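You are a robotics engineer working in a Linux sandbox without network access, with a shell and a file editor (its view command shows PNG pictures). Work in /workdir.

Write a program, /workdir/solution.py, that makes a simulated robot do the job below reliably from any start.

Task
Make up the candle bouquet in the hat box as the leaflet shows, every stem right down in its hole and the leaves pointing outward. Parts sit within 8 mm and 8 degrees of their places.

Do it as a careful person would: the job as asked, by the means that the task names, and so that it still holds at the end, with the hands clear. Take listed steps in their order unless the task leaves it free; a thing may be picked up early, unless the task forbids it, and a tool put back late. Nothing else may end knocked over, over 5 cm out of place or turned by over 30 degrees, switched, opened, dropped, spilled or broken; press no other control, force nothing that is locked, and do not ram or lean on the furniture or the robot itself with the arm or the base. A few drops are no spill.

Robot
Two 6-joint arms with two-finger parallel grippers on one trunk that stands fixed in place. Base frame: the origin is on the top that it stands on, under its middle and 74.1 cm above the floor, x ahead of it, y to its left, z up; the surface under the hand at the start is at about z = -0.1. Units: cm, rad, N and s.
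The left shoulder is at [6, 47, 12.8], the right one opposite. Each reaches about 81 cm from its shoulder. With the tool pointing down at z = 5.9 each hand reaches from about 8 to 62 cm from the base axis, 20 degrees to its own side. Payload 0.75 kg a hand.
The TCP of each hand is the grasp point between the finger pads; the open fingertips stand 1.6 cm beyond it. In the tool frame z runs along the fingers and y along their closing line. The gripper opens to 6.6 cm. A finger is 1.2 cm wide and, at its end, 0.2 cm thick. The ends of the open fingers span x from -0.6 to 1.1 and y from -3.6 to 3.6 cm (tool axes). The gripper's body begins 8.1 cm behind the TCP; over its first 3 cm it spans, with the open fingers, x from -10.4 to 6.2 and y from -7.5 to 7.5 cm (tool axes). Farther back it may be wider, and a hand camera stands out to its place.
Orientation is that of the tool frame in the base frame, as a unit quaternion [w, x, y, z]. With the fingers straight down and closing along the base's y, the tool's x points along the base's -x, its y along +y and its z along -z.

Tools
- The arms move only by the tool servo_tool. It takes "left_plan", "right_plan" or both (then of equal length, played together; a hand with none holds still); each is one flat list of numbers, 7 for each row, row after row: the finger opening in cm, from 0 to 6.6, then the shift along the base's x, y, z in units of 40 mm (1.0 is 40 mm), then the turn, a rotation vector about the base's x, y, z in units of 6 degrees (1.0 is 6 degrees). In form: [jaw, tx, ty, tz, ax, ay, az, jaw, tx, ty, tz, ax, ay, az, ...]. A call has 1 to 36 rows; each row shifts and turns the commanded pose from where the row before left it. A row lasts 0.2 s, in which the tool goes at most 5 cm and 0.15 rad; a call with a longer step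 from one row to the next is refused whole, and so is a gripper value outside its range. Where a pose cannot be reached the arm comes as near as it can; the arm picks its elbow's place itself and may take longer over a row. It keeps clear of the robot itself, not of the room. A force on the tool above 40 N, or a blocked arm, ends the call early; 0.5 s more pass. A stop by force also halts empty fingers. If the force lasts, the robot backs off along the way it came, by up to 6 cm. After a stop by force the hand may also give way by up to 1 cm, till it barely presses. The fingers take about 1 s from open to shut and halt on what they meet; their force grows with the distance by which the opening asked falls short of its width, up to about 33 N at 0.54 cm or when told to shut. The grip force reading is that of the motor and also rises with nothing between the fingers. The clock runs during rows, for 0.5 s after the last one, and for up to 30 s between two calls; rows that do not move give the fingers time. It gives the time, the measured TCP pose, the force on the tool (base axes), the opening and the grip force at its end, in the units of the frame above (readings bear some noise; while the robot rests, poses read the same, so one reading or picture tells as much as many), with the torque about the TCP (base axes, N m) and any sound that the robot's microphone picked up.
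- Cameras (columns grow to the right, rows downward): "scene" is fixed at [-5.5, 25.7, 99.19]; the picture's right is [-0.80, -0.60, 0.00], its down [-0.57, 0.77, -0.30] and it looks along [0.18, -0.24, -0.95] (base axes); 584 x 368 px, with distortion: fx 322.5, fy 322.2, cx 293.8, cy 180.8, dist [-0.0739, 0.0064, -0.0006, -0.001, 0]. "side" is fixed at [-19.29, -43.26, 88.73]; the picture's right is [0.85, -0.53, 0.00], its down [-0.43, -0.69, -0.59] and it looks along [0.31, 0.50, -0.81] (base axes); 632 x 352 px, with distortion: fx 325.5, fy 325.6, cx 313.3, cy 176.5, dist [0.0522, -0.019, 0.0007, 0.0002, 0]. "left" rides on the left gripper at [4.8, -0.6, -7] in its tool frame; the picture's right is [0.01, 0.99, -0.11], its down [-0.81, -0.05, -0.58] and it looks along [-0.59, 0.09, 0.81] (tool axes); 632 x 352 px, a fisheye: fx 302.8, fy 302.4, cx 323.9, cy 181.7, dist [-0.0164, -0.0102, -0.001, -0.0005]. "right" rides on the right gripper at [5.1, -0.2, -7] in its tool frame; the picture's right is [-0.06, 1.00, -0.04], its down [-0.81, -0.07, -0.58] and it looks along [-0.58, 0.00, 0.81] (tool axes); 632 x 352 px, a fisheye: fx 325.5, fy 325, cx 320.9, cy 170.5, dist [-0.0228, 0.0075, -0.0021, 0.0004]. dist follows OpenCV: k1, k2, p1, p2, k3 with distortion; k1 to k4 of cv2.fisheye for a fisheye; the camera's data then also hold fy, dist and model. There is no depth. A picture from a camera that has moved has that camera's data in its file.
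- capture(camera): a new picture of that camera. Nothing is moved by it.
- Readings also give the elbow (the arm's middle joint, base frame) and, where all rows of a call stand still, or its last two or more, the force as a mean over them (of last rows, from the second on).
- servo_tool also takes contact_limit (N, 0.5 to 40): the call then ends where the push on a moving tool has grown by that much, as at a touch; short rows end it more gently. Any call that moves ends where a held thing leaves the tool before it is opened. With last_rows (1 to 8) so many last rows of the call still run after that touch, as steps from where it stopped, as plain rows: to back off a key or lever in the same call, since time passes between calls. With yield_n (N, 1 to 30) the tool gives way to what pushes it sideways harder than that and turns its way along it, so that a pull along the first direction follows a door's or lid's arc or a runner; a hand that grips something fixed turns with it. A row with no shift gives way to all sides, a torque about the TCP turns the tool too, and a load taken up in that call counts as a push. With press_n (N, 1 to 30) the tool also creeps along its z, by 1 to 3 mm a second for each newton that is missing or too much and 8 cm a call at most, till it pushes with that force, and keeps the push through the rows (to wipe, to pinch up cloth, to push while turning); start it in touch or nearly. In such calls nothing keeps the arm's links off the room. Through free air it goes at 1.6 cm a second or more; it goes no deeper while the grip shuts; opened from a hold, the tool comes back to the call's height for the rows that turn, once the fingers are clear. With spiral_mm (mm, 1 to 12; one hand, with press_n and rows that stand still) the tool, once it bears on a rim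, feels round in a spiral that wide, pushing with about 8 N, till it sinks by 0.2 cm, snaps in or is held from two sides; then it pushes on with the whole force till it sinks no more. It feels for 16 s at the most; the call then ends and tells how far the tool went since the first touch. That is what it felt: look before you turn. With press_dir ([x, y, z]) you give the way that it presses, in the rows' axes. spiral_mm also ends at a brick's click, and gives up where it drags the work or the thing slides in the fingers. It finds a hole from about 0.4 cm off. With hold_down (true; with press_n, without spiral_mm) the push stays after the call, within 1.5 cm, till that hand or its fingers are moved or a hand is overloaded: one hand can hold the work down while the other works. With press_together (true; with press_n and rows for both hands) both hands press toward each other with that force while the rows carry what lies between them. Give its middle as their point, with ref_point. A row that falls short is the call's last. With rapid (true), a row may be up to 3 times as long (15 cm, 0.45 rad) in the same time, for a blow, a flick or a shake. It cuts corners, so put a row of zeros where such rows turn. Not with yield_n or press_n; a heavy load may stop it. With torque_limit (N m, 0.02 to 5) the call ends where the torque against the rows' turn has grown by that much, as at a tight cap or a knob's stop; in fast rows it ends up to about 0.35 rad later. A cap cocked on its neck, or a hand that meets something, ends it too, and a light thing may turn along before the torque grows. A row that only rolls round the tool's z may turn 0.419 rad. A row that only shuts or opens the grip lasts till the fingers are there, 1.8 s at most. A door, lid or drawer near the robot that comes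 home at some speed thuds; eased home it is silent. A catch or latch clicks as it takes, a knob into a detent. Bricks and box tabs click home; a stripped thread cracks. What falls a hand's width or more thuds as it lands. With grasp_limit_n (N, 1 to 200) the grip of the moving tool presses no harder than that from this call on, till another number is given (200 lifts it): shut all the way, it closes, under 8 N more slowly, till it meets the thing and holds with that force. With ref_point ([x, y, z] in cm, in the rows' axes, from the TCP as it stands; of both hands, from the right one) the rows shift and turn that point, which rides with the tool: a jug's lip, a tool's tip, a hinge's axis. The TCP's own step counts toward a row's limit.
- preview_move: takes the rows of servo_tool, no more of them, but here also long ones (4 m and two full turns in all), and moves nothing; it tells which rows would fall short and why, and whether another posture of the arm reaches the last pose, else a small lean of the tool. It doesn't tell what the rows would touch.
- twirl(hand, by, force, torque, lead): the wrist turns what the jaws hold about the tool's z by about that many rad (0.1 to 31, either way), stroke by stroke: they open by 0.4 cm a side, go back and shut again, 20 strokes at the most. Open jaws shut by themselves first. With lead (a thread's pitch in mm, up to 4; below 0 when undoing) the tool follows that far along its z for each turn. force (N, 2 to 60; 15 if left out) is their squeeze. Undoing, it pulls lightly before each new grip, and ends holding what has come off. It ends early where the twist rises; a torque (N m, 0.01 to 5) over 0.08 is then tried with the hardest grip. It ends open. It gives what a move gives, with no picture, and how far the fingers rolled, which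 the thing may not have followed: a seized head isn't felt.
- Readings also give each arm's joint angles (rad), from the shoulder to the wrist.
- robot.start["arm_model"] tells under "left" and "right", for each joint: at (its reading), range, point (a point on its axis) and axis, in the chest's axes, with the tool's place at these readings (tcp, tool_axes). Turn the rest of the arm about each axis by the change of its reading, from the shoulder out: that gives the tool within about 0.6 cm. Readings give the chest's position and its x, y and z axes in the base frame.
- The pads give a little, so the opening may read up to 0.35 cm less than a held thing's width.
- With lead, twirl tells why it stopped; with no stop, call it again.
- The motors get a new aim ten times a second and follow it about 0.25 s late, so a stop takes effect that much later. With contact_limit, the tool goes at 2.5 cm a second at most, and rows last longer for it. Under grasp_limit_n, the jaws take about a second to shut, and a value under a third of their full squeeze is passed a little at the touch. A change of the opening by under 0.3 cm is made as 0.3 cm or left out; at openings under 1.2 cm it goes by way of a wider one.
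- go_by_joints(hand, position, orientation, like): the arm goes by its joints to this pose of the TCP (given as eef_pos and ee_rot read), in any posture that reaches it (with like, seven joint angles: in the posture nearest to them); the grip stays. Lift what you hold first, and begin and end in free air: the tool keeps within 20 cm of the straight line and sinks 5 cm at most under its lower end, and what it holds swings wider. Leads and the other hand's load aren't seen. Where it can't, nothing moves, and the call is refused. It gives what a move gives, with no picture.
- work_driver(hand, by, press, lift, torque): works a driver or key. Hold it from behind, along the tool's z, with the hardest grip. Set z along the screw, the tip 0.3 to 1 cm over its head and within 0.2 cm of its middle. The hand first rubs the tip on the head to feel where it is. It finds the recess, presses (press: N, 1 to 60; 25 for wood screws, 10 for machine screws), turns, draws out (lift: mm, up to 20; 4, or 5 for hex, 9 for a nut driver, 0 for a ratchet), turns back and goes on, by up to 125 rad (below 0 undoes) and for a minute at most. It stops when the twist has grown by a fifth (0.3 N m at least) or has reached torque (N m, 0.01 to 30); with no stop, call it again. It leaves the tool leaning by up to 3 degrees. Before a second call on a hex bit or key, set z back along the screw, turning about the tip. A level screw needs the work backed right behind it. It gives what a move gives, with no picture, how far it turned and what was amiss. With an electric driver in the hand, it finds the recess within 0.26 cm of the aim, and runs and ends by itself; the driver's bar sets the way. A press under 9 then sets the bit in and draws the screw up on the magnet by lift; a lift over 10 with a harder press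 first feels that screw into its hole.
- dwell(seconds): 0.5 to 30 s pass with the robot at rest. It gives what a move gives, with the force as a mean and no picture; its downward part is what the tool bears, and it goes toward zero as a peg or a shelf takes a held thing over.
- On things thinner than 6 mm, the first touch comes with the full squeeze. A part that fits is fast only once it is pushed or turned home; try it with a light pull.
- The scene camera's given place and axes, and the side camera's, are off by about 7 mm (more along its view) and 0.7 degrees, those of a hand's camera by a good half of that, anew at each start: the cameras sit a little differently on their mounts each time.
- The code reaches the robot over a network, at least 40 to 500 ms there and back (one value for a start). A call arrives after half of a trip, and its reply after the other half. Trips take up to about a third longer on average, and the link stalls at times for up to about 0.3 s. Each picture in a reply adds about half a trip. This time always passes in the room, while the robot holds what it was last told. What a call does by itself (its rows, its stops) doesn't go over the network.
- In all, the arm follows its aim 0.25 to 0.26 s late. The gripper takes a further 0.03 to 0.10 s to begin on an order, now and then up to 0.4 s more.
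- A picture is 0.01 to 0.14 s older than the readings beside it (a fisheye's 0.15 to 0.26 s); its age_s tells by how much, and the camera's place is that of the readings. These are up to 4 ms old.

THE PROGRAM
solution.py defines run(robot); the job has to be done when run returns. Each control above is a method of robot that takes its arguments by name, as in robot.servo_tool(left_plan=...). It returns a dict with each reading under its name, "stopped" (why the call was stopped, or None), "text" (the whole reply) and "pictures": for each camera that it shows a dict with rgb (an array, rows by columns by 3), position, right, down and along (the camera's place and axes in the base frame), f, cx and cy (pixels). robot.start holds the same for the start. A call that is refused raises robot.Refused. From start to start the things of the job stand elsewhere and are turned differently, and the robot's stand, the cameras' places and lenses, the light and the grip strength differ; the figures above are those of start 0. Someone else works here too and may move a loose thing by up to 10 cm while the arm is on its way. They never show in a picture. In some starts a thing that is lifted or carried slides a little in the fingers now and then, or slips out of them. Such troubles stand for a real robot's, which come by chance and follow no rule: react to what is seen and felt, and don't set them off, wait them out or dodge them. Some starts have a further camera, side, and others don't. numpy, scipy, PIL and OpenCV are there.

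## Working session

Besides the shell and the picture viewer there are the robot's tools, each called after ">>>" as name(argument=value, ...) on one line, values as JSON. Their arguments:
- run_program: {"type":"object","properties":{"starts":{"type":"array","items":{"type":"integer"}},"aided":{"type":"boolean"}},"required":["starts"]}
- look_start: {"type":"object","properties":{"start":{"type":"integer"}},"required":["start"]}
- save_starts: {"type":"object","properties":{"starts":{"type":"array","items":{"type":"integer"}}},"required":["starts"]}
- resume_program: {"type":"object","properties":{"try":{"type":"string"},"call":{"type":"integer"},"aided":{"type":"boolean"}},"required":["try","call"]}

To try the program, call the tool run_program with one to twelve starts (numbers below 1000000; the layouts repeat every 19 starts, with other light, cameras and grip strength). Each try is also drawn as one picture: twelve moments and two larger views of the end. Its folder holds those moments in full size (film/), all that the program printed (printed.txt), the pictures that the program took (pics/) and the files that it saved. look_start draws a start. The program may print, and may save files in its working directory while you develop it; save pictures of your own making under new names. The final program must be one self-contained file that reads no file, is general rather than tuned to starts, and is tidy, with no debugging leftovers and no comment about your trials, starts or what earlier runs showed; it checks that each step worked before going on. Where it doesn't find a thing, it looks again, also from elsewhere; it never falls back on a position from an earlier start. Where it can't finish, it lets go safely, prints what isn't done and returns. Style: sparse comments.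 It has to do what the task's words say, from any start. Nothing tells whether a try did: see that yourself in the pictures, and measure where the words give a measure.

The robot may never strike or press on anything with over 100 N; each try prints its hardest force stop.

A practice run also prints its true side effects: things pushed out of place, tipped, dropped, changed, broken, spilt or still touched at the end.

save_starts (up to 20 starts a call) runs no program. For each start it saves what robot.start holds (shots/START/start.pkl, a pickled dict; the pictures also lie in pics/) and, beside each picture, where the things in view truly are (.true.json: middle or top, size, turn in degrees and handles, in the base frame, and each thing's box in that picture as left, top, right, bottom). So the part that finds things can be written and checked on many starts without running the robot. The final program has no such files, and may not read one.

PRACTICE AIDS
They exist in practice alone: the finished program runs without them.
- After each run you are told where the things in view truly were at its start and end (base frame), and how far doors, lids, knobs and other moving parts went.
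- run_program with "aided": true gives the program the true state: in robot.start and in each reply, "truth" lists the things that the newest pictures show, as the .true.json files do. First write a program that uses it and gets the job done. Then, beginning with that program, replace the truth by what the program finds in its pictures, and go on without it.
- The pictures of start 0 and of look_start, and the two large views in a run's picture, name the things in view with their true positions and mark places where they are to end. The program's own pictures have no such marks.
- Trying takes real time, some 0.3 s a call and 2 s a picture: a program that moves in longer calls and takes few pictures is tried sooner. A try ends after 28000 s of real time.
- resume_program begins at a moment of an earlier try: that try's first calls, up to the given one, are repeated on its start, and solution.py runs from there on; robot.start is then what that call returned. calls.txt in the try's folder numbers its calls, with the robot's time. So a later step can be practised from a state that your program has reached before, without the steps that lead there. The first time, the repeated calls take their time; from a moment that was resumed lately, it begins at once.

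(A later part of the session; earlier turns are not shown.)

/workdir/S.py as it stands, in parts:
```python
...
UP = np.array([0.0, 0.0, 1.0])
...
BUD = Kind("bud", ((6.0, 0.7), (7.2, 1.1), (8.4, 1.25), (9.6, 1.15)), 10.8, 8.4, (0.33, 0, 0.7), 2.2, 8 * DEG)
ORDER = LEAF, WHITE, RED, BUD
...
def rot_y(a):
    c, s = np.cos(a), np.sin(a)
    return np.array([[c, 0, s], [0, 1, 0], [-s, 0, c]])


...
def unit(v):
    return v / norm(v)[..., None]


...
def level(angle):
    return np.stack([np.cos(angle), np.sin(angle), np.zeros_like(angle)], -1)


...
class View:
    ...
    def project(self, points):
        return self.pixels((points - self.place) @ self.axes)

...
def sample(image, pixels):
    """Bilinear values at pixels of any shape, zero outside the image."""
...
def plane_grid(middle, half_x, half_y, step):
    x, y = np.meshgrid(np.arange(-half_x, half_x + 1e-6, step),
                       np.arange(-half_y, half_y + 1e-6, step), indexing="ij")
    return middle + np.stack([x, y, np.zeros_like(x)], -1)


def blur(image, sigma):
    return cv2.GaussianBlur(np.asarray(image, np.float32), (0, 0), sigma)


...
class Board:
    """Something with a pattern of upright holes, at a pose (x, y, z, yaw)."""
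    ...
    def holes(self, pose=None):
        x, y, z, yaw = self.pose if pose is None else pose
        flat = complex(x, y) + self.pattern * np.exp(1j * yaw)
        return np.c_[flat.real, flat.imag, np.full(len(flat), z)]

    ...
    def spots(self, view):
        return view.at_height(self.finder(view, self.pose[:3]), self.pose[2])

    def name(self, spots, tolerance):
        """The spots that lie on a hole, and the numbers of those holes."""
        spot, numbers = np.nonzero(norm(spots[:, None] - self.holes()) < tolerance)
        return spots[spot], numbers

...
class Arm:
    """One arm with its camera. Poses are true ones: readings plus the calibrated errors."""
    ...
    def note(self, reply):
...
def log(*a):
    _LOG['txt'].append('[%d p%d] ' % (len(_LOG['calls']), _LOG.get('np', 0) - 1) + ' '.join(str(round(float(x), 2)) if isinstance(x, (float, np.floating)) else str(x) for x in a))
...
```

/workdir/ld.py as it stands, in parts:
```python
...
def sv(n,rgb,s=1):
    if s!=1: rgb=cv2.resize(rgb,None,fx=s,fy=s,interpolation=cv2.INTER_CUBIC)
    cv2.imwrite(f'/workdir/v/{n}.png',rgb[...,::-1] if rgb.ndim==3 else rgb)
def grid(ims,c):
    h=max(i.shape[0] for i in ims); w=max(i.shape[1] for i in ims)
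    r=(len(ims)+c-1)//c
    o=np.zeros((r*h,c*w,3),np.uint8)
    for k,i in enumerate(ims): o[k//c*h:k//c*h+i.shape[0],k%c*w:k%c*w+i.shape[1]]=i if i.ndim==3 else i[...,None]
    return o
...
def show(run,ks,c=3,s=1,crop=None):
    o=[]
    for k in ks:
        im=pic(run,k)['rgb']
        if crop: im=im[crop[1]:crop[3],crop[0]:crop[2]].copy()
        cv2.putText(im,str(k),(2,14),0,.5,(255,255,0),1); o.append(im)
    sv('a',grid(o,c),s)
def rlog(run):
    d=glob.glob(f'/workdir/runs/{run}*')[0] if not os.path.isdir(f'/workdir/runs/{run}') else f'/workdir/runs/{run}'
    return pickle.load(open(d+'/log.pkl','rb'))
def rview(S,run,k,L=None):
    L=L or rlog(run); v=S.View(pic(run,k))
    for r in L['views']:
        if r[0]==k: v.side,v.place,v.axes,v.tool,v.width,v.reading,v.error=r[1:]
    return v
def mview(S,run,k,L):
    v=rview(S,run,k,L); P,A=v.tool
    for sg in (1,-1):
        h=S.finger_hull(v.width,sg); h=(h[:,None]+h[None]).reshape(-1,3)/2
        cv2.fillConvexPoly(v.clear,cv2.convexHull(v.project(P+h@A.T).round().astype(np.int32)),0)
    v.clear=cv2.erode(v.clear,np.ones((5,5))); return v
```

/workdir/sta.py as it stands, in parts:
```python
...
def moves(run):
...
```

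View /workdir/v/a.png

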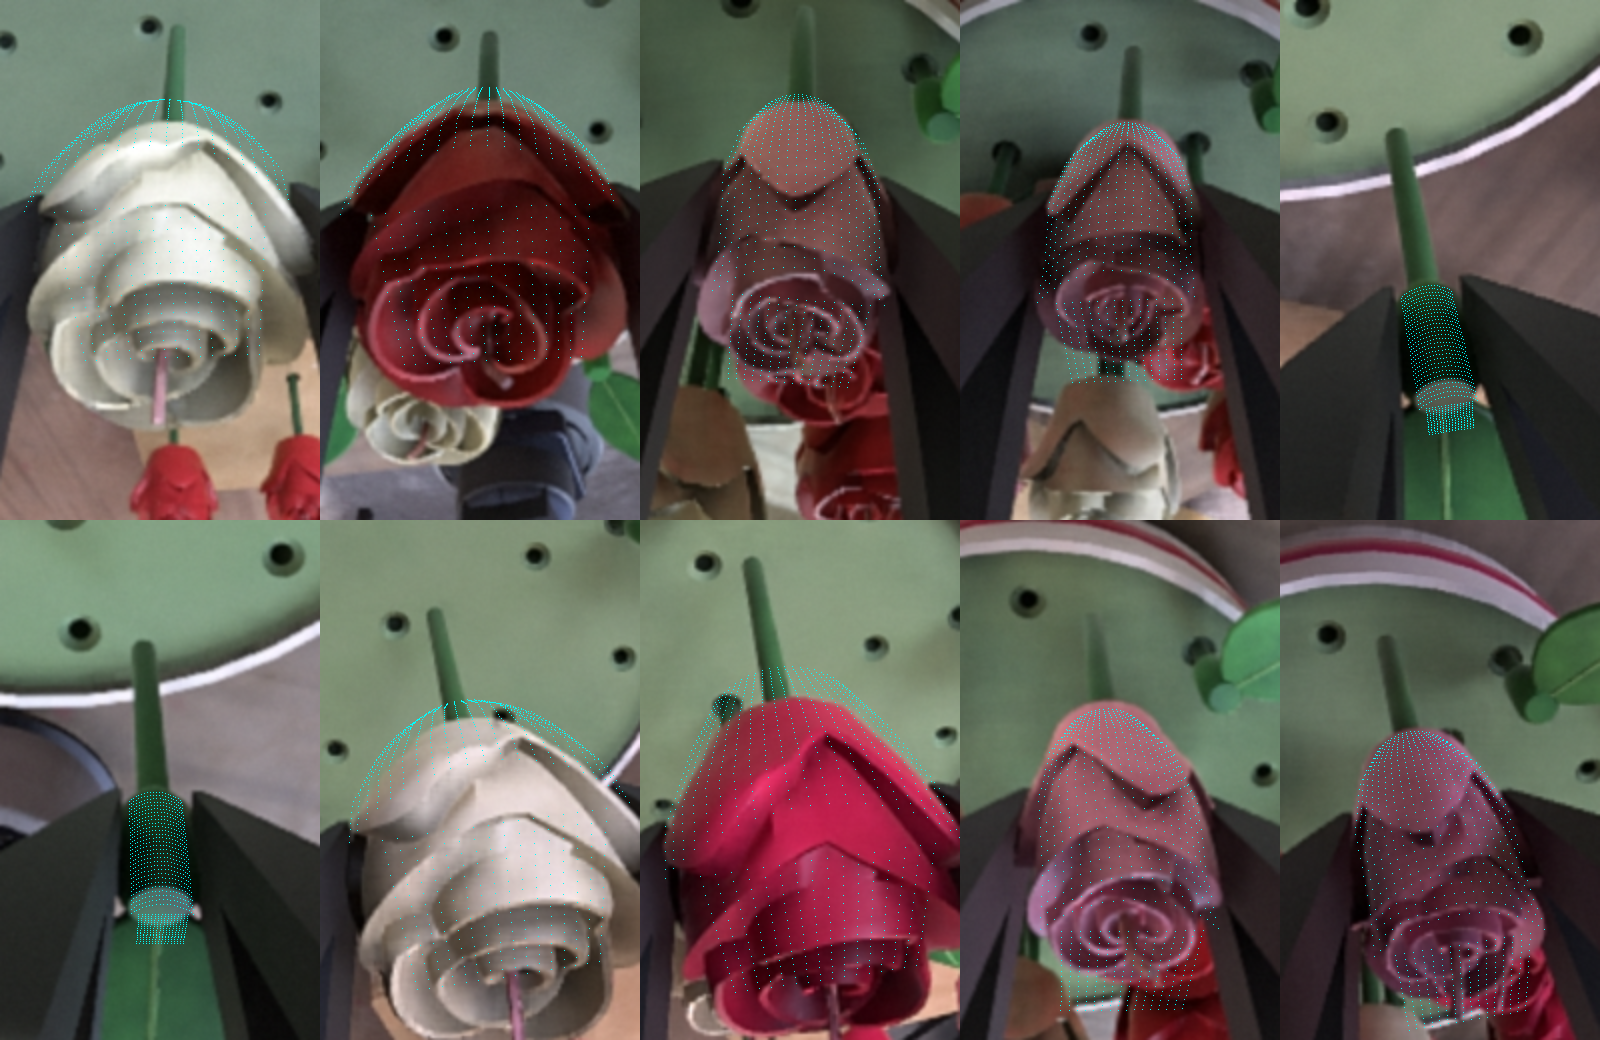

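```bash
cd /workdir && cat > tk.py <<'E'
import S,sys,time
from S import *
from ld import *
from scipy.optimize import minimize
CROWN={'leaf':(7.0,.5),'white rose':(13.7,1.1),'red rose':(11.4,1.1),'bud':(9.9,.65)}
def head_points(kind):
    heights, radii = np.array(kind.head).T
    crown,r=CROWN[kind.name]
    height, around = np.meshgrid(np.linspace(kind.grip_height-1.0, crown, 36), np.linspace(-0.8, 0.8, 21))
    side = np.interp(height, [*heights,crown], [*radii*.95,r*1.2])[..., None] * level(around) + height[..., None] * UP
    top = plane_grid(crown * UP, r*.8, r*.8, r / 14)
    return np.vstack([side.reshape(-1, 3), top.reshape(-1, 3)])
def posed(kind,pts,tip):
    up=unit(np.array(kind.grip_point)-tip); y=unit(np.cross(up,(1,0,0))); x=np.cross(y,up)
    return tip+pts@np.array([x,y,up])
def texture(view,s):
    light=np.log(view.rgb.sum(2)+30)
    return np.tanh((blur(light,s)-blur(light,3*s))/0.06)
def track(a,b,kind,tip,fa=None):
    pts=posed(kind,head_points(kind),tip); grip=np.array(kind.grip_point); up=unit(grip-tip)
    def seen(view,im,p,tool=None):
        P,A=tool or view.tool; t=sample(im,view.project(P+p@A.T)); return unit(t-t.mean(-1,keepdims=True)+1e-9)
    ia,ib=texture(a,2),texture(b,2)
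    ref=seen(a,ia,pts[::2],fa)
    sh=np.array([s*up+(x,0,0) for s in np.arange(-.6,2.6,.1) for x in np.arange(-.4,.41,.1)])
    sc=seen(b,ib,pts[::2]+sh[:,None])@ref
    x0=sh[sc.argmax()]
    ia,ib=texture(a,1.2),texture(b,1.2); ref=seen(a,ia,pts,fa)
    mv=lambda p,x:(p-grip)@rot_y(x[3]/3).T+grip+x[:3]
    x0=np.r_[x0,0]
    r=minimize(lambda x:-seen(b,ib,mv(pts,x))@ref,x0,method='Nelder-Mead',options=dict(initial_simplex=x0+.06*np.eye(5,4),xatol=2e-3,fatol=1e-4))
    return mv(tip,r.x)-tip,r.x,-r.fun,sc.max()
if __name__=='__main__':
    for run in sys.argv[1:]:
        L=rlog(run); last=None; print(run)
        for t in [t for t in L['obj'] if t[0]=='tip']:
            kind={k.name:k for k in ORDER}[t[2][0]]
            if last==t[2][3]: continue
            last=t[2][3]
            # pre-grasp picture and the tool pose at closing
            line=[x for x in L['txt'] if 'width' in x and int(x.split('p')[1].split(']')[0])<t[1]][-1]
            c,k=int(line[1:].split()[0]),int(line.split('p')[1].split(']')[0])
            a=rview(S,run,k,L); b=rview(S,run,t[1],L); h=rview(S,run,k+1,L)
            class R: start=L['start']
            arm=Arm(R,a.side); arm.error=a.error; arm.note(L['calls'][c-1][2])
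            t0=time.time()
            d,x,f,f0=track(a,b,kind,t[2][1],arm.pose); d2,x2,f2,_=track(h,b,kind,t[2][1])
            print(t[1],kind.name[0],'seen',(t[2][2]-t[2][1])[:2],'| pre',d,x,'%.2f'%f,'| high',d2,'%.2f'%f2,'dw %.2f'%(b.width-arm.width))
E
python tk.py 017_start17 017_start46 017_start23; python - <<'E'
from tk import *
run='017_start17';L=rlog(run)
a=rview(S,run,111,L)
for k in range(112,120): t=time.time(); print(k,*track(a,rview(S,run,k,L),BUD,np.array([1.9,-.06,8.98])),time.time()-t)
E
```

```text
017_start17
33 l seen [ 0.01 -0.08] | pre [-0.1  -0.01 -0.14] [ 0.06 -0.01 -0.18 -0.09] 0.89 | high [ 0.3  -0.01 -0.23] 0.77 dw 0.00
39 l seen [0.06 0.  ] | pre [-1.37  0.12 -2.16] [-1.45  0.12 -2.12  0.05] 0.42 | high [-0.03 -0.01  0.03] 0.88 dw 0.00
46 l seen [0.16 0.04] | pre [ 0.14  0.06 -0.19] [ 0.14  0.06 -0.19 -0.  ] 0.80 | high [-0.  0. -0.] 0.97 dw 0.00
54 l seen [ 0.09 -0.06] | pre [ 0.3  -0.01  0.5 ] [ 0.17 -0.01  0.54  0.08] 0.29 | high [-0.02  0.    0.07] 0.91 dw -0.03
62 l seen [-0.06 -0.02] | pre [ 1.92 -0.02 -0.07] [-0.18 -0.02  1.36  1.42] 0.56 | high [-0.04 -0.    0.09] 0.87 dw 0.00
77 w seen [-0.16 -0.04] | pre [-0.11  0.3   0.01] [-0.02  0.3  -0.   -0.02] 0.81 | high [-0.04 -0.    0.03] 0.94 dw 0.00
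82 r seen [ 0.09 -0.1 ] | pre [-0.21 -0.14 -0.07] [-0.03 -0.14 -0.08 -0.05] 0.83 | high [ 0.03  0.   -0.02] 0.96 dw 0.00
87 r seen [0.02 0.03] | pre [-0.89  0.36  0.25] [-0.33  0.36  0.15 -0.17] 0.52 | high [ 0.25 -0.01 -0.08] 0.89 dw 0.00
92 r seen [-0.14  0.12] | pre [ 0.03  0.05 -0.09] [-0.02  0.05 -0.08  0.02] 0.88 | high [-0.02  0.    0.  ] 0.96 dw 0.00
97 r seen [-0.02 -0.08] | pre [-0.48  0.01 -1.9 ] [-0.27  0.01 -1.91 -0.06] 0.19 | high [-0.15 -0.02 -0.26] 0.85 dw -0.09
102 r seen [ 0.08 -0.06] | pre [-1.42 -0.36  0.23] [-0.11 -0.36  0.18 -0.38] 0.72 | high [-0.03  0.    0.  ] 0.94 dw 0.00
107 b seen [0.12 0.18] | pre [ 0.36 -0.13 -0.07] [ 0.02 -0.13 -0.    0.13] 0.59 | high [-0.06  0.   -0.01] 0.91 dw -0.03
112 b seen [-0.77  0.05] | pre [ 1.05 -0.09  0.13] [ 0.61 -0.09  0.22  0.16] 0.16 | high [-0.1   0.   -0.23] 0.92 dw -0.02
126 b seen [-0.17 -0.06] | pre [-0.34  0.06 -0.74] [ 0.31  0.06 -0.82 -0.23] 0.42 | high [-0.01  0.   -0.  ] 0.95 dw 0.00
131 b seen [-0.05 -0.  ] | pre [ 0.15 -0.08 -0.13] [-0.08 -0.08 -0.08  0.08] 0.67 | high [0.01 0.   0.03] 0.86 dw -0.05
160 b seen [ 0.   -0.08] | pre [-0.76 -0.02 -1.13] [-0.51 -0.02 -1.2  -0.09] 0.18 | high [-0.13 -0.03 -0.19] 0.82 dw -0.07
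017_start46
33 l seen [0.03 0.01] | pre [ 0.13  0.03 -0.01] [0.02 0.03 0.03 0.07] 0.73 | high [ 0.02 -0.    0.  ] 0.95 dw 0.00
40 l seen [-0.09  0.05] | pre [ 0.96  0.11 -0.53] [ 0.31  0.11 -0.11  0.42] 0.59 | high [-1.12  0.05  0.75] 0.76 dw 0.00
48 l seen [ 0.02 -0.01] | pre [ 0.1  -0.01  0.03] [-0.05 -0.01  0.07  0.09] 0.87 | high [ 0.19  0.   -0.09] 0.74 dw 0.00
55 l seen [0.22 0.02] | pre [-1.16  0.01  1.2 ] [-0.16  0.01  1.05 -0.55] 0.29 | high [ 0.07 -0.   -0.03] 0.91 dw -0.03
63 l seen [ 0.01 -0.  ] | pre [ 0.05 -0.05  0.07] [-0.1  -0.05  0.13  0.09] 0.66 | high [-0.04  0.    0.02] 0.89 dw 0.00
72 w seen [ 0.   -0.09] | pre [-4.08  0.43  0.76] [-0.9   0.43  0.79 -0.75] 0.53 | high [-0.04 -0.    0.02] 0.89 dw 0.00
77 r seen [ 0.05 -0.07] | pre [-0.16  0.14  0.13] [-0.01  0.14  0.11 -0.04] 0.80 | high [-0.04 -0.    0.01] 0.94 dw 0.00
82 r seen [ 0.07 -0.09] | pre [-1.59  0.04 -0.77] [-0.8   0.04 -0.99 -0.24] 0.23 | high [ 0.4  -0.02 -0.21] 0.88 dw 0.00
87 r seen [-0.1  -0.02] | pre [-0.52 -0.31  0.1 ] [-0.07 -0.31  0.06 -0.13] 0.80 | high [-0.02  0.   -0.  ] 0.96 dw 0.00
92 r seen [ 0.02 -0.04] | pre [ 0.19  0.01 -0.08] [ 0.01  0.01 -0.06  0.05] 0.77 | high [-0.  0.  0.] 0.98 dw 0.00
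97 r seen [0.07 0.04] | pre [ 0.23  0.01 -2.43] [ 0.22  0.01 -2.43  0.  ] 0.12 | high [ 0.02 -0.   -0.01] 0.96 dw 0.00
102 b seen [ 0.03 -0.14] | pre [ 0.04  0.11 -0.09] [ 0.08  0.11 -0.1  -0.01] 0.57 | high [-0.08 -0.    0.01] 0.93 dw 0.00
107 b seen [-0.62  0.09] | pre [ 1.02 -0.01  0.  ] [ 0.31 -0.01  0.17  0.26] 0.16 | high [ 0.04  0.   -0.  ] 0.97 dw 0.00
113 b seen [-0.09 -0.06] | pre [-1.04  0.04  1.02] [-0.68  0.04  0.96 -0.13] 0.17 | high [-0.02 -0.   -0.01] 0.94 dw 0.00
148 b seen [-0.57  0.03] | pre [-0.77 -0.04 -0.77] [-0.01 -0.04 -0.88 -0.28] 0.27 | high [-0.51 -0.03 -0.97] 0.51 dw -0.24
184 b seen [-0.14 -0.03] | pre [-0.   -0.14  0.19] [-0.14 -0.14  0.23  0.05] 0.51 | high [ 0.08 -0.   -0.03] 0.89 dw 0.00
017_start23
33 l seen [ 0.09 -0.07] | pre [-0.04 -0.02 -0.12] [ 0.06 -0.02 -0.15 -0.06] 0.88 | high [0.   0.   0.01] 0.98 dw 0.00
39 l seen [-0.13  0.02] | pre [-4.21 -0.02  0.33] [-3.49 -0.02 -0.05 -0.46] 0.48 | high [ 1.05  0.   -0.77] 0.64 dw 0.00
46 l seen [ 0.11 -0.1 ] | pre [-0.26  0.04  0.35] [-0.26  0.04  0.35  0.  ] 0.41 | high [ 0.02 -0.    0.01] 0.83 dw -0.04
52 l seen [-0.01 -0.07] | pre [-0.17  0.08 -0.11] [ 0.07  0.08 -0.18 -0.13] 0.79 | high [-0.04 -0.    0.08] 0.95 dw 0.00
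58 l seen [0.06 0.06] | pre [-1.71  0.08  1.75] [-0.69  0.08  1.52 -0.58] 0.66 | high [-0.18  0.    0.29] 0.76 dw 0.00
72 w seen [0.   0.01] | pre [-0.24  0.1   0.05] [-0.03  0.1   0.03 -0.05] 0.84 | high [-0.02 -0.   -0.01] 0.94 dw 0.00
77 r seen [ 0.15 -0.06] | pre [-0.07 -0.12  0.02] [ 0.01 -0.12  0.   -0.02] 0.77 | high [ 0.18 -0.01 -0.06] 0.95 dw 0.00
82 r seen [-0.06 -0.  ] | pre [-0.19  0.27  0.16] [-0.07  0.27  0.12 -0.04] 0.71 | high [-0.01 -0.   -0.02] 0.95 dw 0.00
87 r seen [ 0.14 -0.02] | pre [ 0.12 -0.03  0.01] [ 0.02 -0.03  0.02  0.03] 0.80 | high [-0.06  0.    0.04] 0.94 dw 0.00
92 r seen [-0.1   0.01] | pre [ 0.21 -0.07 -1.41] [-0.16 -0.07 -1.37  0.11] 0.20 | high [ 0.09  0.   -0.03] 0.93 dw 0.00
97 r seen [-0.02  0.01] | pre [-0.27  0.23  0.04] [-0.04  0.23  0.01 -0.07] 0.56 | high [-0.01 -0.01  0.03] 0.97 dw 0.00
106 b seen [-0.05  0.01] | pre [ 0.78  0.   -0.23] [ 0.32  0.   -0.14  0.17] 0.24 | high [ 0.04 -0.   -0.  ] 0.91 dw 0.00
111 b seen [-0.12  0.03] | pre [-0.05  0.18  0.06] [-0.02  0.18  0.05 -0.01] 0.58 | high [ 0.03  0.   -0.02] 0.94 dw 0.00
116 b seen [-0.04  0.03] | pre [ 0.2  -0.01 -0.1 ] [ 0.02 -0.01 -0.07  0.06] 0.58 | high [-0.02 -0.   -0.  ] 0.91 dw 0.00
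121 b seen [0.08 0.04] | pre [-0.99 -0.06  0.57] [-0.53 -0.06  0.5  -0.17] 0.27 | high [-0.01  0.01  0.  ] 0.87 dw 0.00
126 b seen [ 0.01 -0.05] | pre [ 0.45 -0.11  0.69] [-0.44 -0.11  1.12  0.36] 0.45 | high [-0.03 -0.    0.02] 0.91 dw 0.00
112 [-0.11  0.   -0.22] [-0.02  0.   -0.24 -0.03] 0.9166329503059387 0.904542 0.06368637084960938
113 [-0.11  0.   -0.21] [-0.02  0.   -0.23 -0.03] 0.9248260855674744 0.91007364 0.060688018798828125
114 [-0.15  0.03 -0.24] [-0.04  0.03 -0.26 -0.04] 0.8402166366577148 0.7983233 0.06270623207092285
115 [ 0.29  0.06 -1.25] [-0.34  0.06 -1.11  0.23] 0.6182031035423279 0.46517816 0.06256389617919922
116 [ 0.43  0.04 -1.31] [-0.32  0.04 -1.13  0.28] 0.6327562928199768 0.49919954 0.06423425674438477
117 [ 0.37  0.04 -1.29] [-0.33  0.04 -1.13  0.26] 0.6573659181594849 0.5112424 0.06974172592163086
118 [ 0.53  0.04 -1.36] [-0.28  0.04 -1.16  0.3 ] 0.6283830404281616 0.4734754 0.0730741024017334
119 [-0.51  0.04 -1.32] [-0.88  0.04 -1.24  0.13] 0.35873082280158997 0.31250477 0.06812620162963867
```

```bash
cd /workdir && python - <<'E'
from sta import *
np.set_printoptions(suppress=True,precision=2,linewidth=200)
M=[m for a in ('015','016','017') for r in sorted(glob.glob(f'/workdir/runs/{a}*')) for m in moves(r.split('/')[-1])]
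print(len(M))
for m in M:
    I=np.array(m['ins'])
    if len(I)>3 or len(I)<3: print(m['run'],m['at'],m['kind'],m['side'],' | '.join('%.1f: %.2f o%.2f F%.0f'%(i[0],-i[3],np.hypot(i[1],i[2]),i[6]) for i in I[:8]))
G=np.array([m['ins'] for m in M if len(m['ins'])==3])
for k in range(3): print(np.percentile(-G[:,k,3],(0,5,50,95,100)),np.percentile(G[:,k,6],(0,5,50,95,100)))
E
awk '/\[3[67][0-9] p9[0-9]\] MOVE/,/\[40[2-9] p99\]/' runs/017_start23/log.txt | tail -32 | cut -c1-150;  python -c "
from ld import *
show('017_start23',[96,97,98,99,101,102],c=6,s=3,crop=(270,0,370,110))
"
```

```text
271
015_start10 159 p52 l L 
015_start10 238 p67 l L 0.6: 0.29 o0.07 F2 | 1.8: 1.42 o0.07 F2 | 1.8: 1.60 o0.05 F2 | 3.4: 3.41 o0.13 F14
015_start10 264 p73 w R 0.6: -0.10 o0.09 F2 | 0.6: 0.68 o0.01 F2 | 1.8: 1.90 o0.14 F3 | 3.4: 2.86 o0.28 F12
015_start10 319 p83 r R 
015_start10 341 p88 r L 
015_start10 388 p98 r L 0.6: 0.19 o0.21 F1 | 0.6: 0.25 o0.06 F-3 | 1.8: 2.05 o0.04 F2 | 3.4: 3.50 o0.06 F2
015_start10 447 p107 b L 0.6: 0.19 o0.09 F4 | 0.6: 0.72 o0.02 F1 | 1.8: 1.88 o0.10 F3 | 3.4: 3.35 o0.13 F7
015_start10 477 p112 b L 0.6: 0.21 o0.08 F2 | 0.6: 0.71 o0.08 F2 | 1.8: 1.88 o0.10 F2 | 3.4: 3.46 o0.07 F2
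015_start10 527 p122 b R 
015_start10 553 p127 b R 
015_start11 59 p29 l R 
015_start11 136 p45 l L 0.6: 0.73 o0.04 F2 | 1.8: 1.48 o0.05 F2 | 3.4: 2.97 o0.09 F6 | 3.4: 3.53 o0.12 F6
015_start11 248 p76 w R 
015_start11 322 p94 r R 
015_start11 386 p109 r L 
015_start11 474 p127 b L 
015_start8 225 p62 l L 
015_start8 354 p87 r L 
015_start8 546 p133 b R 
015_start8 611 p151 b R 
015_start8 802 p228 b R 0.6: 0.66 o0.04 F2 | 1.8: 1.70 o0.04 F11
015_start9 85 p35 l R 
015_start9 153 p50 l L 
015_start9 386 p108 r L 
015_start9 408 p113 r L 0.6: 0.11 o0.17 F7 | 0.6: 0.22 o0.07 F5 | 0.6: 0.26 o0.01 F-2 | 1.8: 1.65 o0.09 F3 | 3.4: 3.42 o0.09 F3
015_start9 638 p189 b R 
016_start12 154 p49 l L 0.6: 0.68 o0.01 F2 | 1.9: 2.02 o0.04 F3
016_start12 182 p56 l L 0.6: 0.14 o0.29 F9 | 0.6: 0.56 o0.01 F3 | 1.8: 1.87 o0.02 F2 | 3.4: 3.52 o0.05 F7
016_start12 221 p64 w R 0.6: 0.02 o0.44 F11 | 0.6: 0.01 o0.15 F7 | 0.6: 0.01 o0.28 F12 | 0.6: 0.68 o0.07 F3 | 1.8: 2.12 o0.04 F1 | 0.6: 0.93 o0.24 F17 | 2.2: 2.47 o0.24 F23
016_start12 341 p89 r L 0.6: -0.12 o0.42 F13 | 0.6: -0.08 o0.47 F15 | 0.6: 0.49 o0.03 F2 | 1.7: 1.66 o0.05 F3
016_start12 421 p106 r L 0.6: 0.01 o0.46 F15 | 0.6: 0.59 o0.15 F1 | 1.8: 1.81 o0.12 F1 | 3.4: 3.45 o0.13 F3
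016_start12 453 p112 b L 0.6: 0.03 o0.40 F13 | 0.6: 0.06 o0.28 F12 | 0.6: 0.65 o0.18 F2 | 1.8: 1.94 o0.09 F3
016_start12 493 p122 b L 0.6: 0.68 o0.02 F3 | 2.4: 2.50 o0.12 F2
016_start12 579 p161 b L 0.6: 0.73 o0.10 F3 | 1.9: 1.89 o0.06 F2
016_start14 59 p29 l R 0.6: 0.13 o0.03 F8 | 0.6: 0.14 o0.19 F6 | 0.6: 0.28 o0.06 F3 | 1.8: 2.15 o0.24 F3 | 3.4: 3.53 o0.22 F6
016_start14 159 p52 l L 0.6: 0.83 o0.10 F2 | 2.1: 1.97 o0.19 F3
016_start14 232 p67 w R 0.6: 0.45 o0.06 F3 | 1.7: 1.66 o0.10 F3
016_start14 274 p79 r R 0.6: -0.06 o0.49 F18 | 0.6: 0.39 o0.14 F2 | 1.8: 1.76 o0.12 F2 | 3.4: 3.40 o0.19 F8
016_start14 329 p90 r L 0.6: 0.22 o0.16 F6 | 2.0: 0.66 o0.96 F19 | 0.6: 0.51 o0.12 F2 | 1.8: 1.90 o0.06 F3 | 3.4: 3.59 o0.12 F3
016_start14 366 p96 r L 0.6: 0.21 o0.06 F2 | 0.6: 0.56 o0.04 F2 | 1.8: 1.01 o0.49 F17 | 0.6: 0.68 o0.06 F2 | 1.8: 1.49 o0.06 F4 | 3.4: 3.21 o0.05 F0
016_start14 402 p103 r L 0.6: -0.13 o0.10 F8 | 0.6: 0.05 o0.04 F7 | 0.6: 0.91 o0.13 F2 | 2.2: 2.37 o0.12 F-1
016_start14 454 p114 b L 0.6: 0.67 o0.09 F2 | 2.1: 2.21 o0.10 F2
016_start14 526 p133 b R 0.6: 0.47 o0.08 F3 | 2.1: 2.13 o0.10 F2
016_start14 562 p145 b R 0.6: 0.53 o0.05 F2 | 2.0: 2.06 o0.11 F2
016_start15 84 p35 l R 0.6: 0.75 o0.03 F0 | 2.4: 2.08 o0.03 F2
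016_start15 108 p42 l L 0.6: 0.50 o0.03 F2 | 1.8: 2.07 o0.05 F2
016_start15 135 p49 l L 0.6: 0.62 o0.14 F2 | 2.1: 2.11 o0.09 F2
016_start15 170 p57 l L 0.6: 0.73 o0.18 F2 | 2.4: 2.55 o0.12 F4
016_start15 202 p65 w R 0.6: 0.45 o0.13 F2 | 1.7: 1.71 o0.10 F1
016_start15 227 p71 r R 0.6: -0.05 o0.46 F13 | 0.6: -0.00 o0.16 F7 | 0.6: 0.53 o0.03 F2 | 1.7: 1.66 o0.03 F1
016_start15 266 p81 r R 0.6: 0.80 o0.16 F3 | 2.4: 2.67 o0.17 F4
016_start15 289 p87 r L 0.6: 0.60 o0.02 F2 | 2.1: 2.22 o0.05 F2
016_start15 364 p103 b L 0.6: 0.53 o0.04 F2 | 1.7: 1.63 o0.03 F1
016_start15 388 p109 b L 0.6: 0.18 o0.29 F12 | 2.5: 2.03 o0.24 F13
016_start15 416 p115 b R 0.6: 0.02 o0.15 F6 | 0.6: 0.05 o0.22 F10 | 0.6: 0.09 o0.23 F11 | 0.6: 0.61 o0.09 F2 | 2.2: 2.28 o0.08 F2
016_start15 474 p131 b R 0.6: 0.71 o0.07 F1 | 1.7: 1.69 o0.07 F3
016_start16 59 p29 l R 0.6: 0.20 o0.16 F8 | 1.8: 0.72 o0.47 F15 | 0.6: 0.51 o0.09 F3 | 1.8: 1.96 o0.02 F2 | 3.4: 3.46 o0.04 F3
016_start16 123 p43 l L 0.6: 0.62 o0.09 F1 | 1.7: 1.43 o0.07 F3
016_start16 154 p51 l L 0.6: 0.60 o0.11 F2 | 1.8: 1.91 o0.03 F2
016_start16 187 p59 l L 0.6: 0.55 o0.10 F-0 | 2.2: 1.52 o0.06 F3
016_start16 237 p71 r R 0.6: -0.03 o0.28 F12 | 0.6: 0.04 o0.50 F13 | 0.6: 0.59 o0.09 F2 | 2.0: 1.94 o0.08 F3
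016_start16 333 p91 r L 0.6: -0.04 o0.51 F15 | 0.6: -0.00 o0.38 F10 | 0.6: 0.89 o0.08 F1 | 1.8: 1.63 o0.05 F2 | 3.4: 3.37 o0.06 F2
016_start16 381 p100 r L 0.6: 0.37 o0.22 F11 | 1.7: 0.36 o0.24 F14 | 0.6: 0.36 o0.08 F2 | 2.2: 0.42 o0.41 F15 | 0.6: 0.62 o0.01 F2 | 2.4: 2.65 o0.12 F2
016_start16 429 p111 b L 0.6: 0.92 o0.09 F2 | 2.3: 2.56 o0.07 F3
016_start16 519 p133 b R 0.6: 0.37 o0.14 F2 | 2.5: 2.30 o0.06 F2
017_start17 85 p35 l R 0.6: 0.13 o0.14 F4 | 0.6: 0.69 o0.11 F2 | 1.8: 2.02 o0.12 F2 | 3.4: 3.50 o0.22 F8
017_start17 122 p42 l L 0.6: 0.48 o0.13 F2 | 1.8: 1.53 o0.16 F11 | 0.6: 0.51 o0.16 F1 | 1.8: 1.88 o0.15 F5 | 3.4: 3.09 o0.14 F9
017_start17 159 p50 l L 0.6: 0.22 o0.01 F3 | 0.6: 0.73 o0.04 F2 | 1.8: 2.01 o0.07 F3 | 3.4: 2.98 o0.17 F10
017_start17 450 p108 b L 0.6: 0.12 o0.14 F6 | 0.6: 0.13 o0.12 F1 | 0.6: 0.16 o0.15 F-1 | 1.8: 1.09 o0.54 F11 | 0.6: 0.67 o0.15 F2 | 1.8: 1.51 o0.25 F12
017_start18 59 p29 l R 0.6: 0.16 o0.09 F13 | 0.6: 0.34 o0.07 F3 | 1.8: 1.83 o0.04 F3 | 3.4: 3.41 o0.04 F7
017_start18 91 p36 l R 0.6: 0.21 o0.09 F3 | 0.6: 0.33 o0.14 F5 | 1.8: 2.24 o0.16 F3 | 3.4: 3.46 o0.16 F8
017_start18 119 p42 l L 0.6: 0.22 o0.09 F4 | 0.6: 0.75 o0.03 F2 | 1.8: 1.85 o0.04 F2 | 3.4: 3.32 o0.05 F5
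017_start18 170 p54 l L 0.6: 0.37 o0.07 F1 | 1.8: 1.35 o0.10 F3 | 1.8: 1.75 o0.05 F3 | 3.4: 3.36 o0.07 F4
017_start18 210 p64 w L 0.6: 0.22 o0.19 F3 | 0.6: 0.55 o0.09 F4 | 1.8: 1.68 o0.09 F3 | 3.4: 3.07 o0.05 F6
017_start18 235 p69 r L 0.6: 0.10 o0.07 F2 | 0.6: 0.80 o0.09 F0 | 1.8: 2.05 o0.08 F2 | 3.4: 3.34 o0.18 F14
017_start18 263 p74 r L 0.6: 0.61 o0.09 F1 | 1.8: 1.37 o0.02 F3 | 1.8: 1.79 o0.04 F2 | 3.4: 3.32 o0.04 F8
017_start18 488 p114 b L 0.6: 0.22 o0.08 F2 | 0.6: 0.53 o0.06 F1 | 1.8: 1.94 o0.09 F3 | 3.4: 3.37 o0.13 F12
017_start20 59 p29 l R 0.6: 0.24 o0.08 F4 | 0.6: 0.62 o0.07 F1 | 1.8: 1.78 o0.11 F4 | 3.4: 3.21 o0.05 F6
017_start20 179 p54 l L 0.6: 0.07 o0.23 F5 | 0.6: 0.69 o0.12 F3 | 1.8: 1.80 o0.08 F3 | 3.4: 3.38 o0.13 F5
017_start20 259 p73 r R 0.6: 0.23 o0.03 F2 | 0.6: 0.55 o0.05 F1 | 1.8: 1.89 o0.05 F2 | 3.4: 3.37 o0.14 F11
017_start23 85 p35 l R 0.6: 0.21 o0.15 F4 | 0.6: 0.61 o0.05 F3 | 1.8: 1.79 o0.07 F2 | 3.4: 3.36 o0.03 F9
017_start23 143 p48 l L 0.6: 0.03 o0.05 F3 | 0.6: 0.78 o0.10 F1 | 1.8: 1.94 o0.16 F3 | 3.4: 3.38 o0.06 F6
017_start23 358 p93 r L 0.6: 0.11 o0.03 F6 | 0.6: -0.05 o0.15 F5 | 0.6: -0.06 o0.07 F2 | 0.6: 0.80 o0.09 F2 | 1.8: 1.84 o0.11 F2 | 3.4: 3.32 o0.11 F2
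017_start31 261 p78 w R 0.6: 0.05 o0.10 F2 | 0.6: 0.35 o0.14 F1 | 1.8: 1.93 o0.10 F2 | 3.4: 3.35 o0.22 F11
017_start32 83 p35 l R 0.6: 0.18 o0.04 F4 | 0.6: 0.75 o0.04 F3 | 1.8: 2.03 o0.03 F2 | 3.4: 3.40 o0.13 F8
017_start38 59 p29 l R 0.6: 0.19 o0.12 F5 | 0.6: 0.69 o0.09 F3 | 1.8: 2.10 o0.10 F2 | 3.4: 3.17 o0.13 F8
017_start38 127 p42 l L 0.6: 0.12 o0.13 F4 | 0.6: 0.46 o0.12 F3 | 1.8: 1.89 o0.07 F2 | 3.4: 3.31 o0.11 F7
017_start38 352 p89 r R 0.6: 0.20 o0.13 F2 | 0.6: 0.76 o0.06 F3 | 1.8: 1.88 o0.01 F2 | 3.4: 3.35 o0.04 F8
017_start46 345 p93 r L 0.6: 0.24 o0.09 F3 | 0.6: 0.43 o0.03 F2 | 1.8: 1.50 o0.05 F2 | 3.4: 3.22 o0.11 F2
017_start46 397 p103 b L 0.6: 0.20 o0.09 F4 | 0.6: 0.72 o0.06 F2 | 1.8: 2.16 o0.18 F3 | 3.4: 3.42 o0.06 F11
[-0.16  0.31  0.59  0.81  0.99] [-0.4  1.1  2.4  3.5 15.1]
[0.46 1.56 1.88 2.11 2.68] [-0.6  1.1  2.3  3.3  8.4]
[1.62 2.99 3.35 3.49 3.66] [ 1.   2.1  6.9 14.1 17. ]
```

View /workdir/v/a.png

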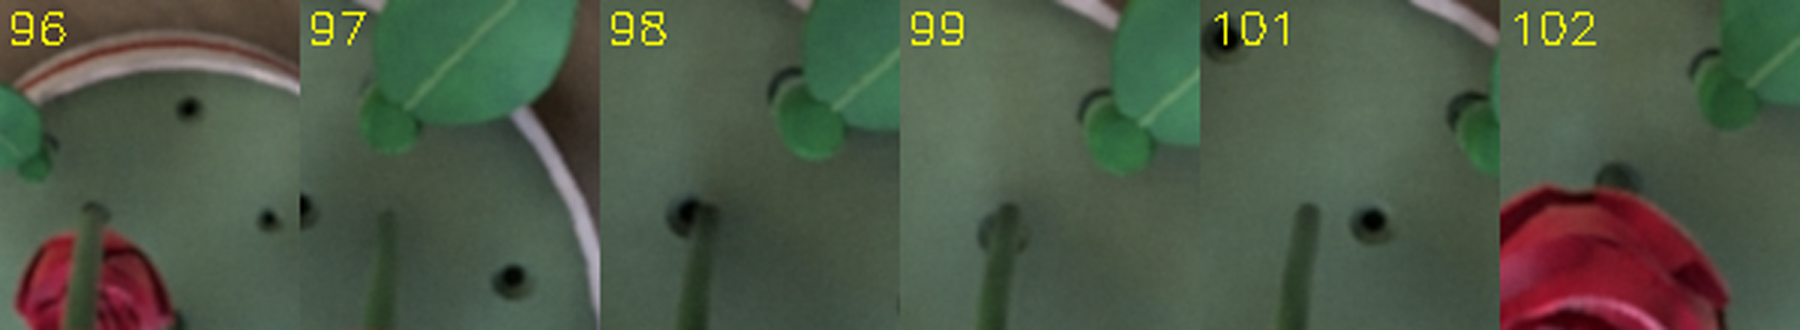

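```bash
cd /workdir && grep -E "^\[(37[0-9]|38[0-9]|39[0-9]|40[0-9]|41[0-5]) " runs/017_start23/log.txt | cut -c1-120; python - <<'E'
from ld import *
import S
run='017_start23';L=rlog(run); ims=[]
for t in [t for t in L['obj'] if t[0]=='tip' and t[1] in (97,101)]:
    v=mview(S,run,t[1],L); b=S.Board(S.BOX_HOLES,3.4,S.foam_holes,t[2][4]); P,A=v.tool
    im=cv2.resize(v.rgb[:150,200:440].astype(np.uint8),None,fx=4,fy=4,interpolation=cv2.INTER_CUBIC)
    f=lambda p:(int((p[0]+.5-200)*4),int((p[1]+.5)*4))
    for p in v.project(b.holes()): cv2.circle(im,f(p),3,(255,255,0),1)
    for p in v.project(b.spots(v)): cv2.circle(im,f(p),6,(0,255,255),1)
    cv2.circle(im,f(v.project(P+A@t[2][1])),3,(255,0,0),1); cv2.circle(im,f(v.project(P+A@t[2][2])),3,(255,0,255),1)
    ims.append(im)
sv('a',grid(ims,2))
E
```

```text
[370 p95]       settle [ 0.02 -0.14  0.08] 0.59
[371 p95]       settle [-0.06 -0.05  0.05] 0.25
[372 p95]    width 3.85
[376 p96]    track 5 [12  5  1 11 15] [ 0.03 -0.01] 0.15
[376 p96]    rim 0.0
[379 p97]    track 5 [ 2  7  1 11 15] [-0.05  0.02] 0.08
[379 p97]    tip 0.17 [-0.02  0.01  0.  ] [299.25  71.53]
[380 p97]       settle [-0.15 -0.01  0.99] 0.78
[381 p97]       settle [ 0.35 -0.02  0.87] 1.72
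[382 p97]       settle [ 0.23 -0.36  1.56] 1.63
[383 p97]       settle [ 0.17 -0.19  0.83] 0.59
[384 p97]       settle [-0.02  0.04 -0.57] 0.35
[385 p97]       settle [ 0.02 -0.11  0.17] 0.6
[386 p97]       settle [-0.01  0.07 -0.42] 0.28
[388 p97]    in 0.6 [-0.03  0.01 -0.11] [ 3.3 -9.6  6.1]
[389 p98]    tip 0.29 [-0.51  0.34  0.06] [304.05  80.25]
[389 p98]    core 0.18
[389 p98]    BLOCKED 0.11 [-0.51 -0.28  0.  ] True
[391 p98]       settle [-0.09  0.07 -0.14] 0.39
[392 p98]       settle [ 0.09 -0.21  0.58] 0.73
[393 p98]       settle [-0.1   0.19 -0.84] 0.95
[394 p98]       settle [0.1  0.02 0.19] 0.79
[395 p98]       settle [ 0.    0.1  -0.04] 1.19
[396 p98]       settle [ 0.08 -0.06 -0.14] 0.33
[397 p98]       settle [-0.06  0.15 -0.07] 0.36
[399 p98]    in 0.6 [ 0.09 -0.12  0.05] [ 2.6 -8.   5.4]
[400 p98]    in 0.6 [-0.04 -0.06  0.06] [ 2.1 -6.3  2.4]
[401 p99]    tip 0.35 [ 0.74 -0.04 -0.09] [304.91  68.39]
[401 p99]    core 0.91
[401 p99]    BLOCKED -0.06 [0.64 0.02 0.  ] True
[402 p99] RETRY insert the stem doesn't go into its hole
[405 p100]    track 4 [12  1 11 15] [-0.02  0.12] 0.17
[405 p100]    rim 0.0
[408 p101]    track 4 [ 7  1 11 15] [ 0.07 -0.07] 0.19
[408 p101]    tip 0.36 [-0.03  0.06  0.  ] [305.87  69.07]
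[409 p101]       settle [-0.21  0.02 -0.63] 1.04
[410 p101]       settle [-0.04  0.11 -0.08] 0.16
[411 p101]       settle [0.05 0.13 0.12] 0.35
[412 p101]       settle [ 0.12 -0.04  0.53] 0.61
[413 p101]       settle [ 0.06  0.12 -0.05] 0.6
[414 p101]       settle [ 0.04 -0.05  0.09] 0.53
[415 p101]    in 0.6 [ 0.07  0.05 -0.8 ] [  5.3 -12.7   2.5]
```

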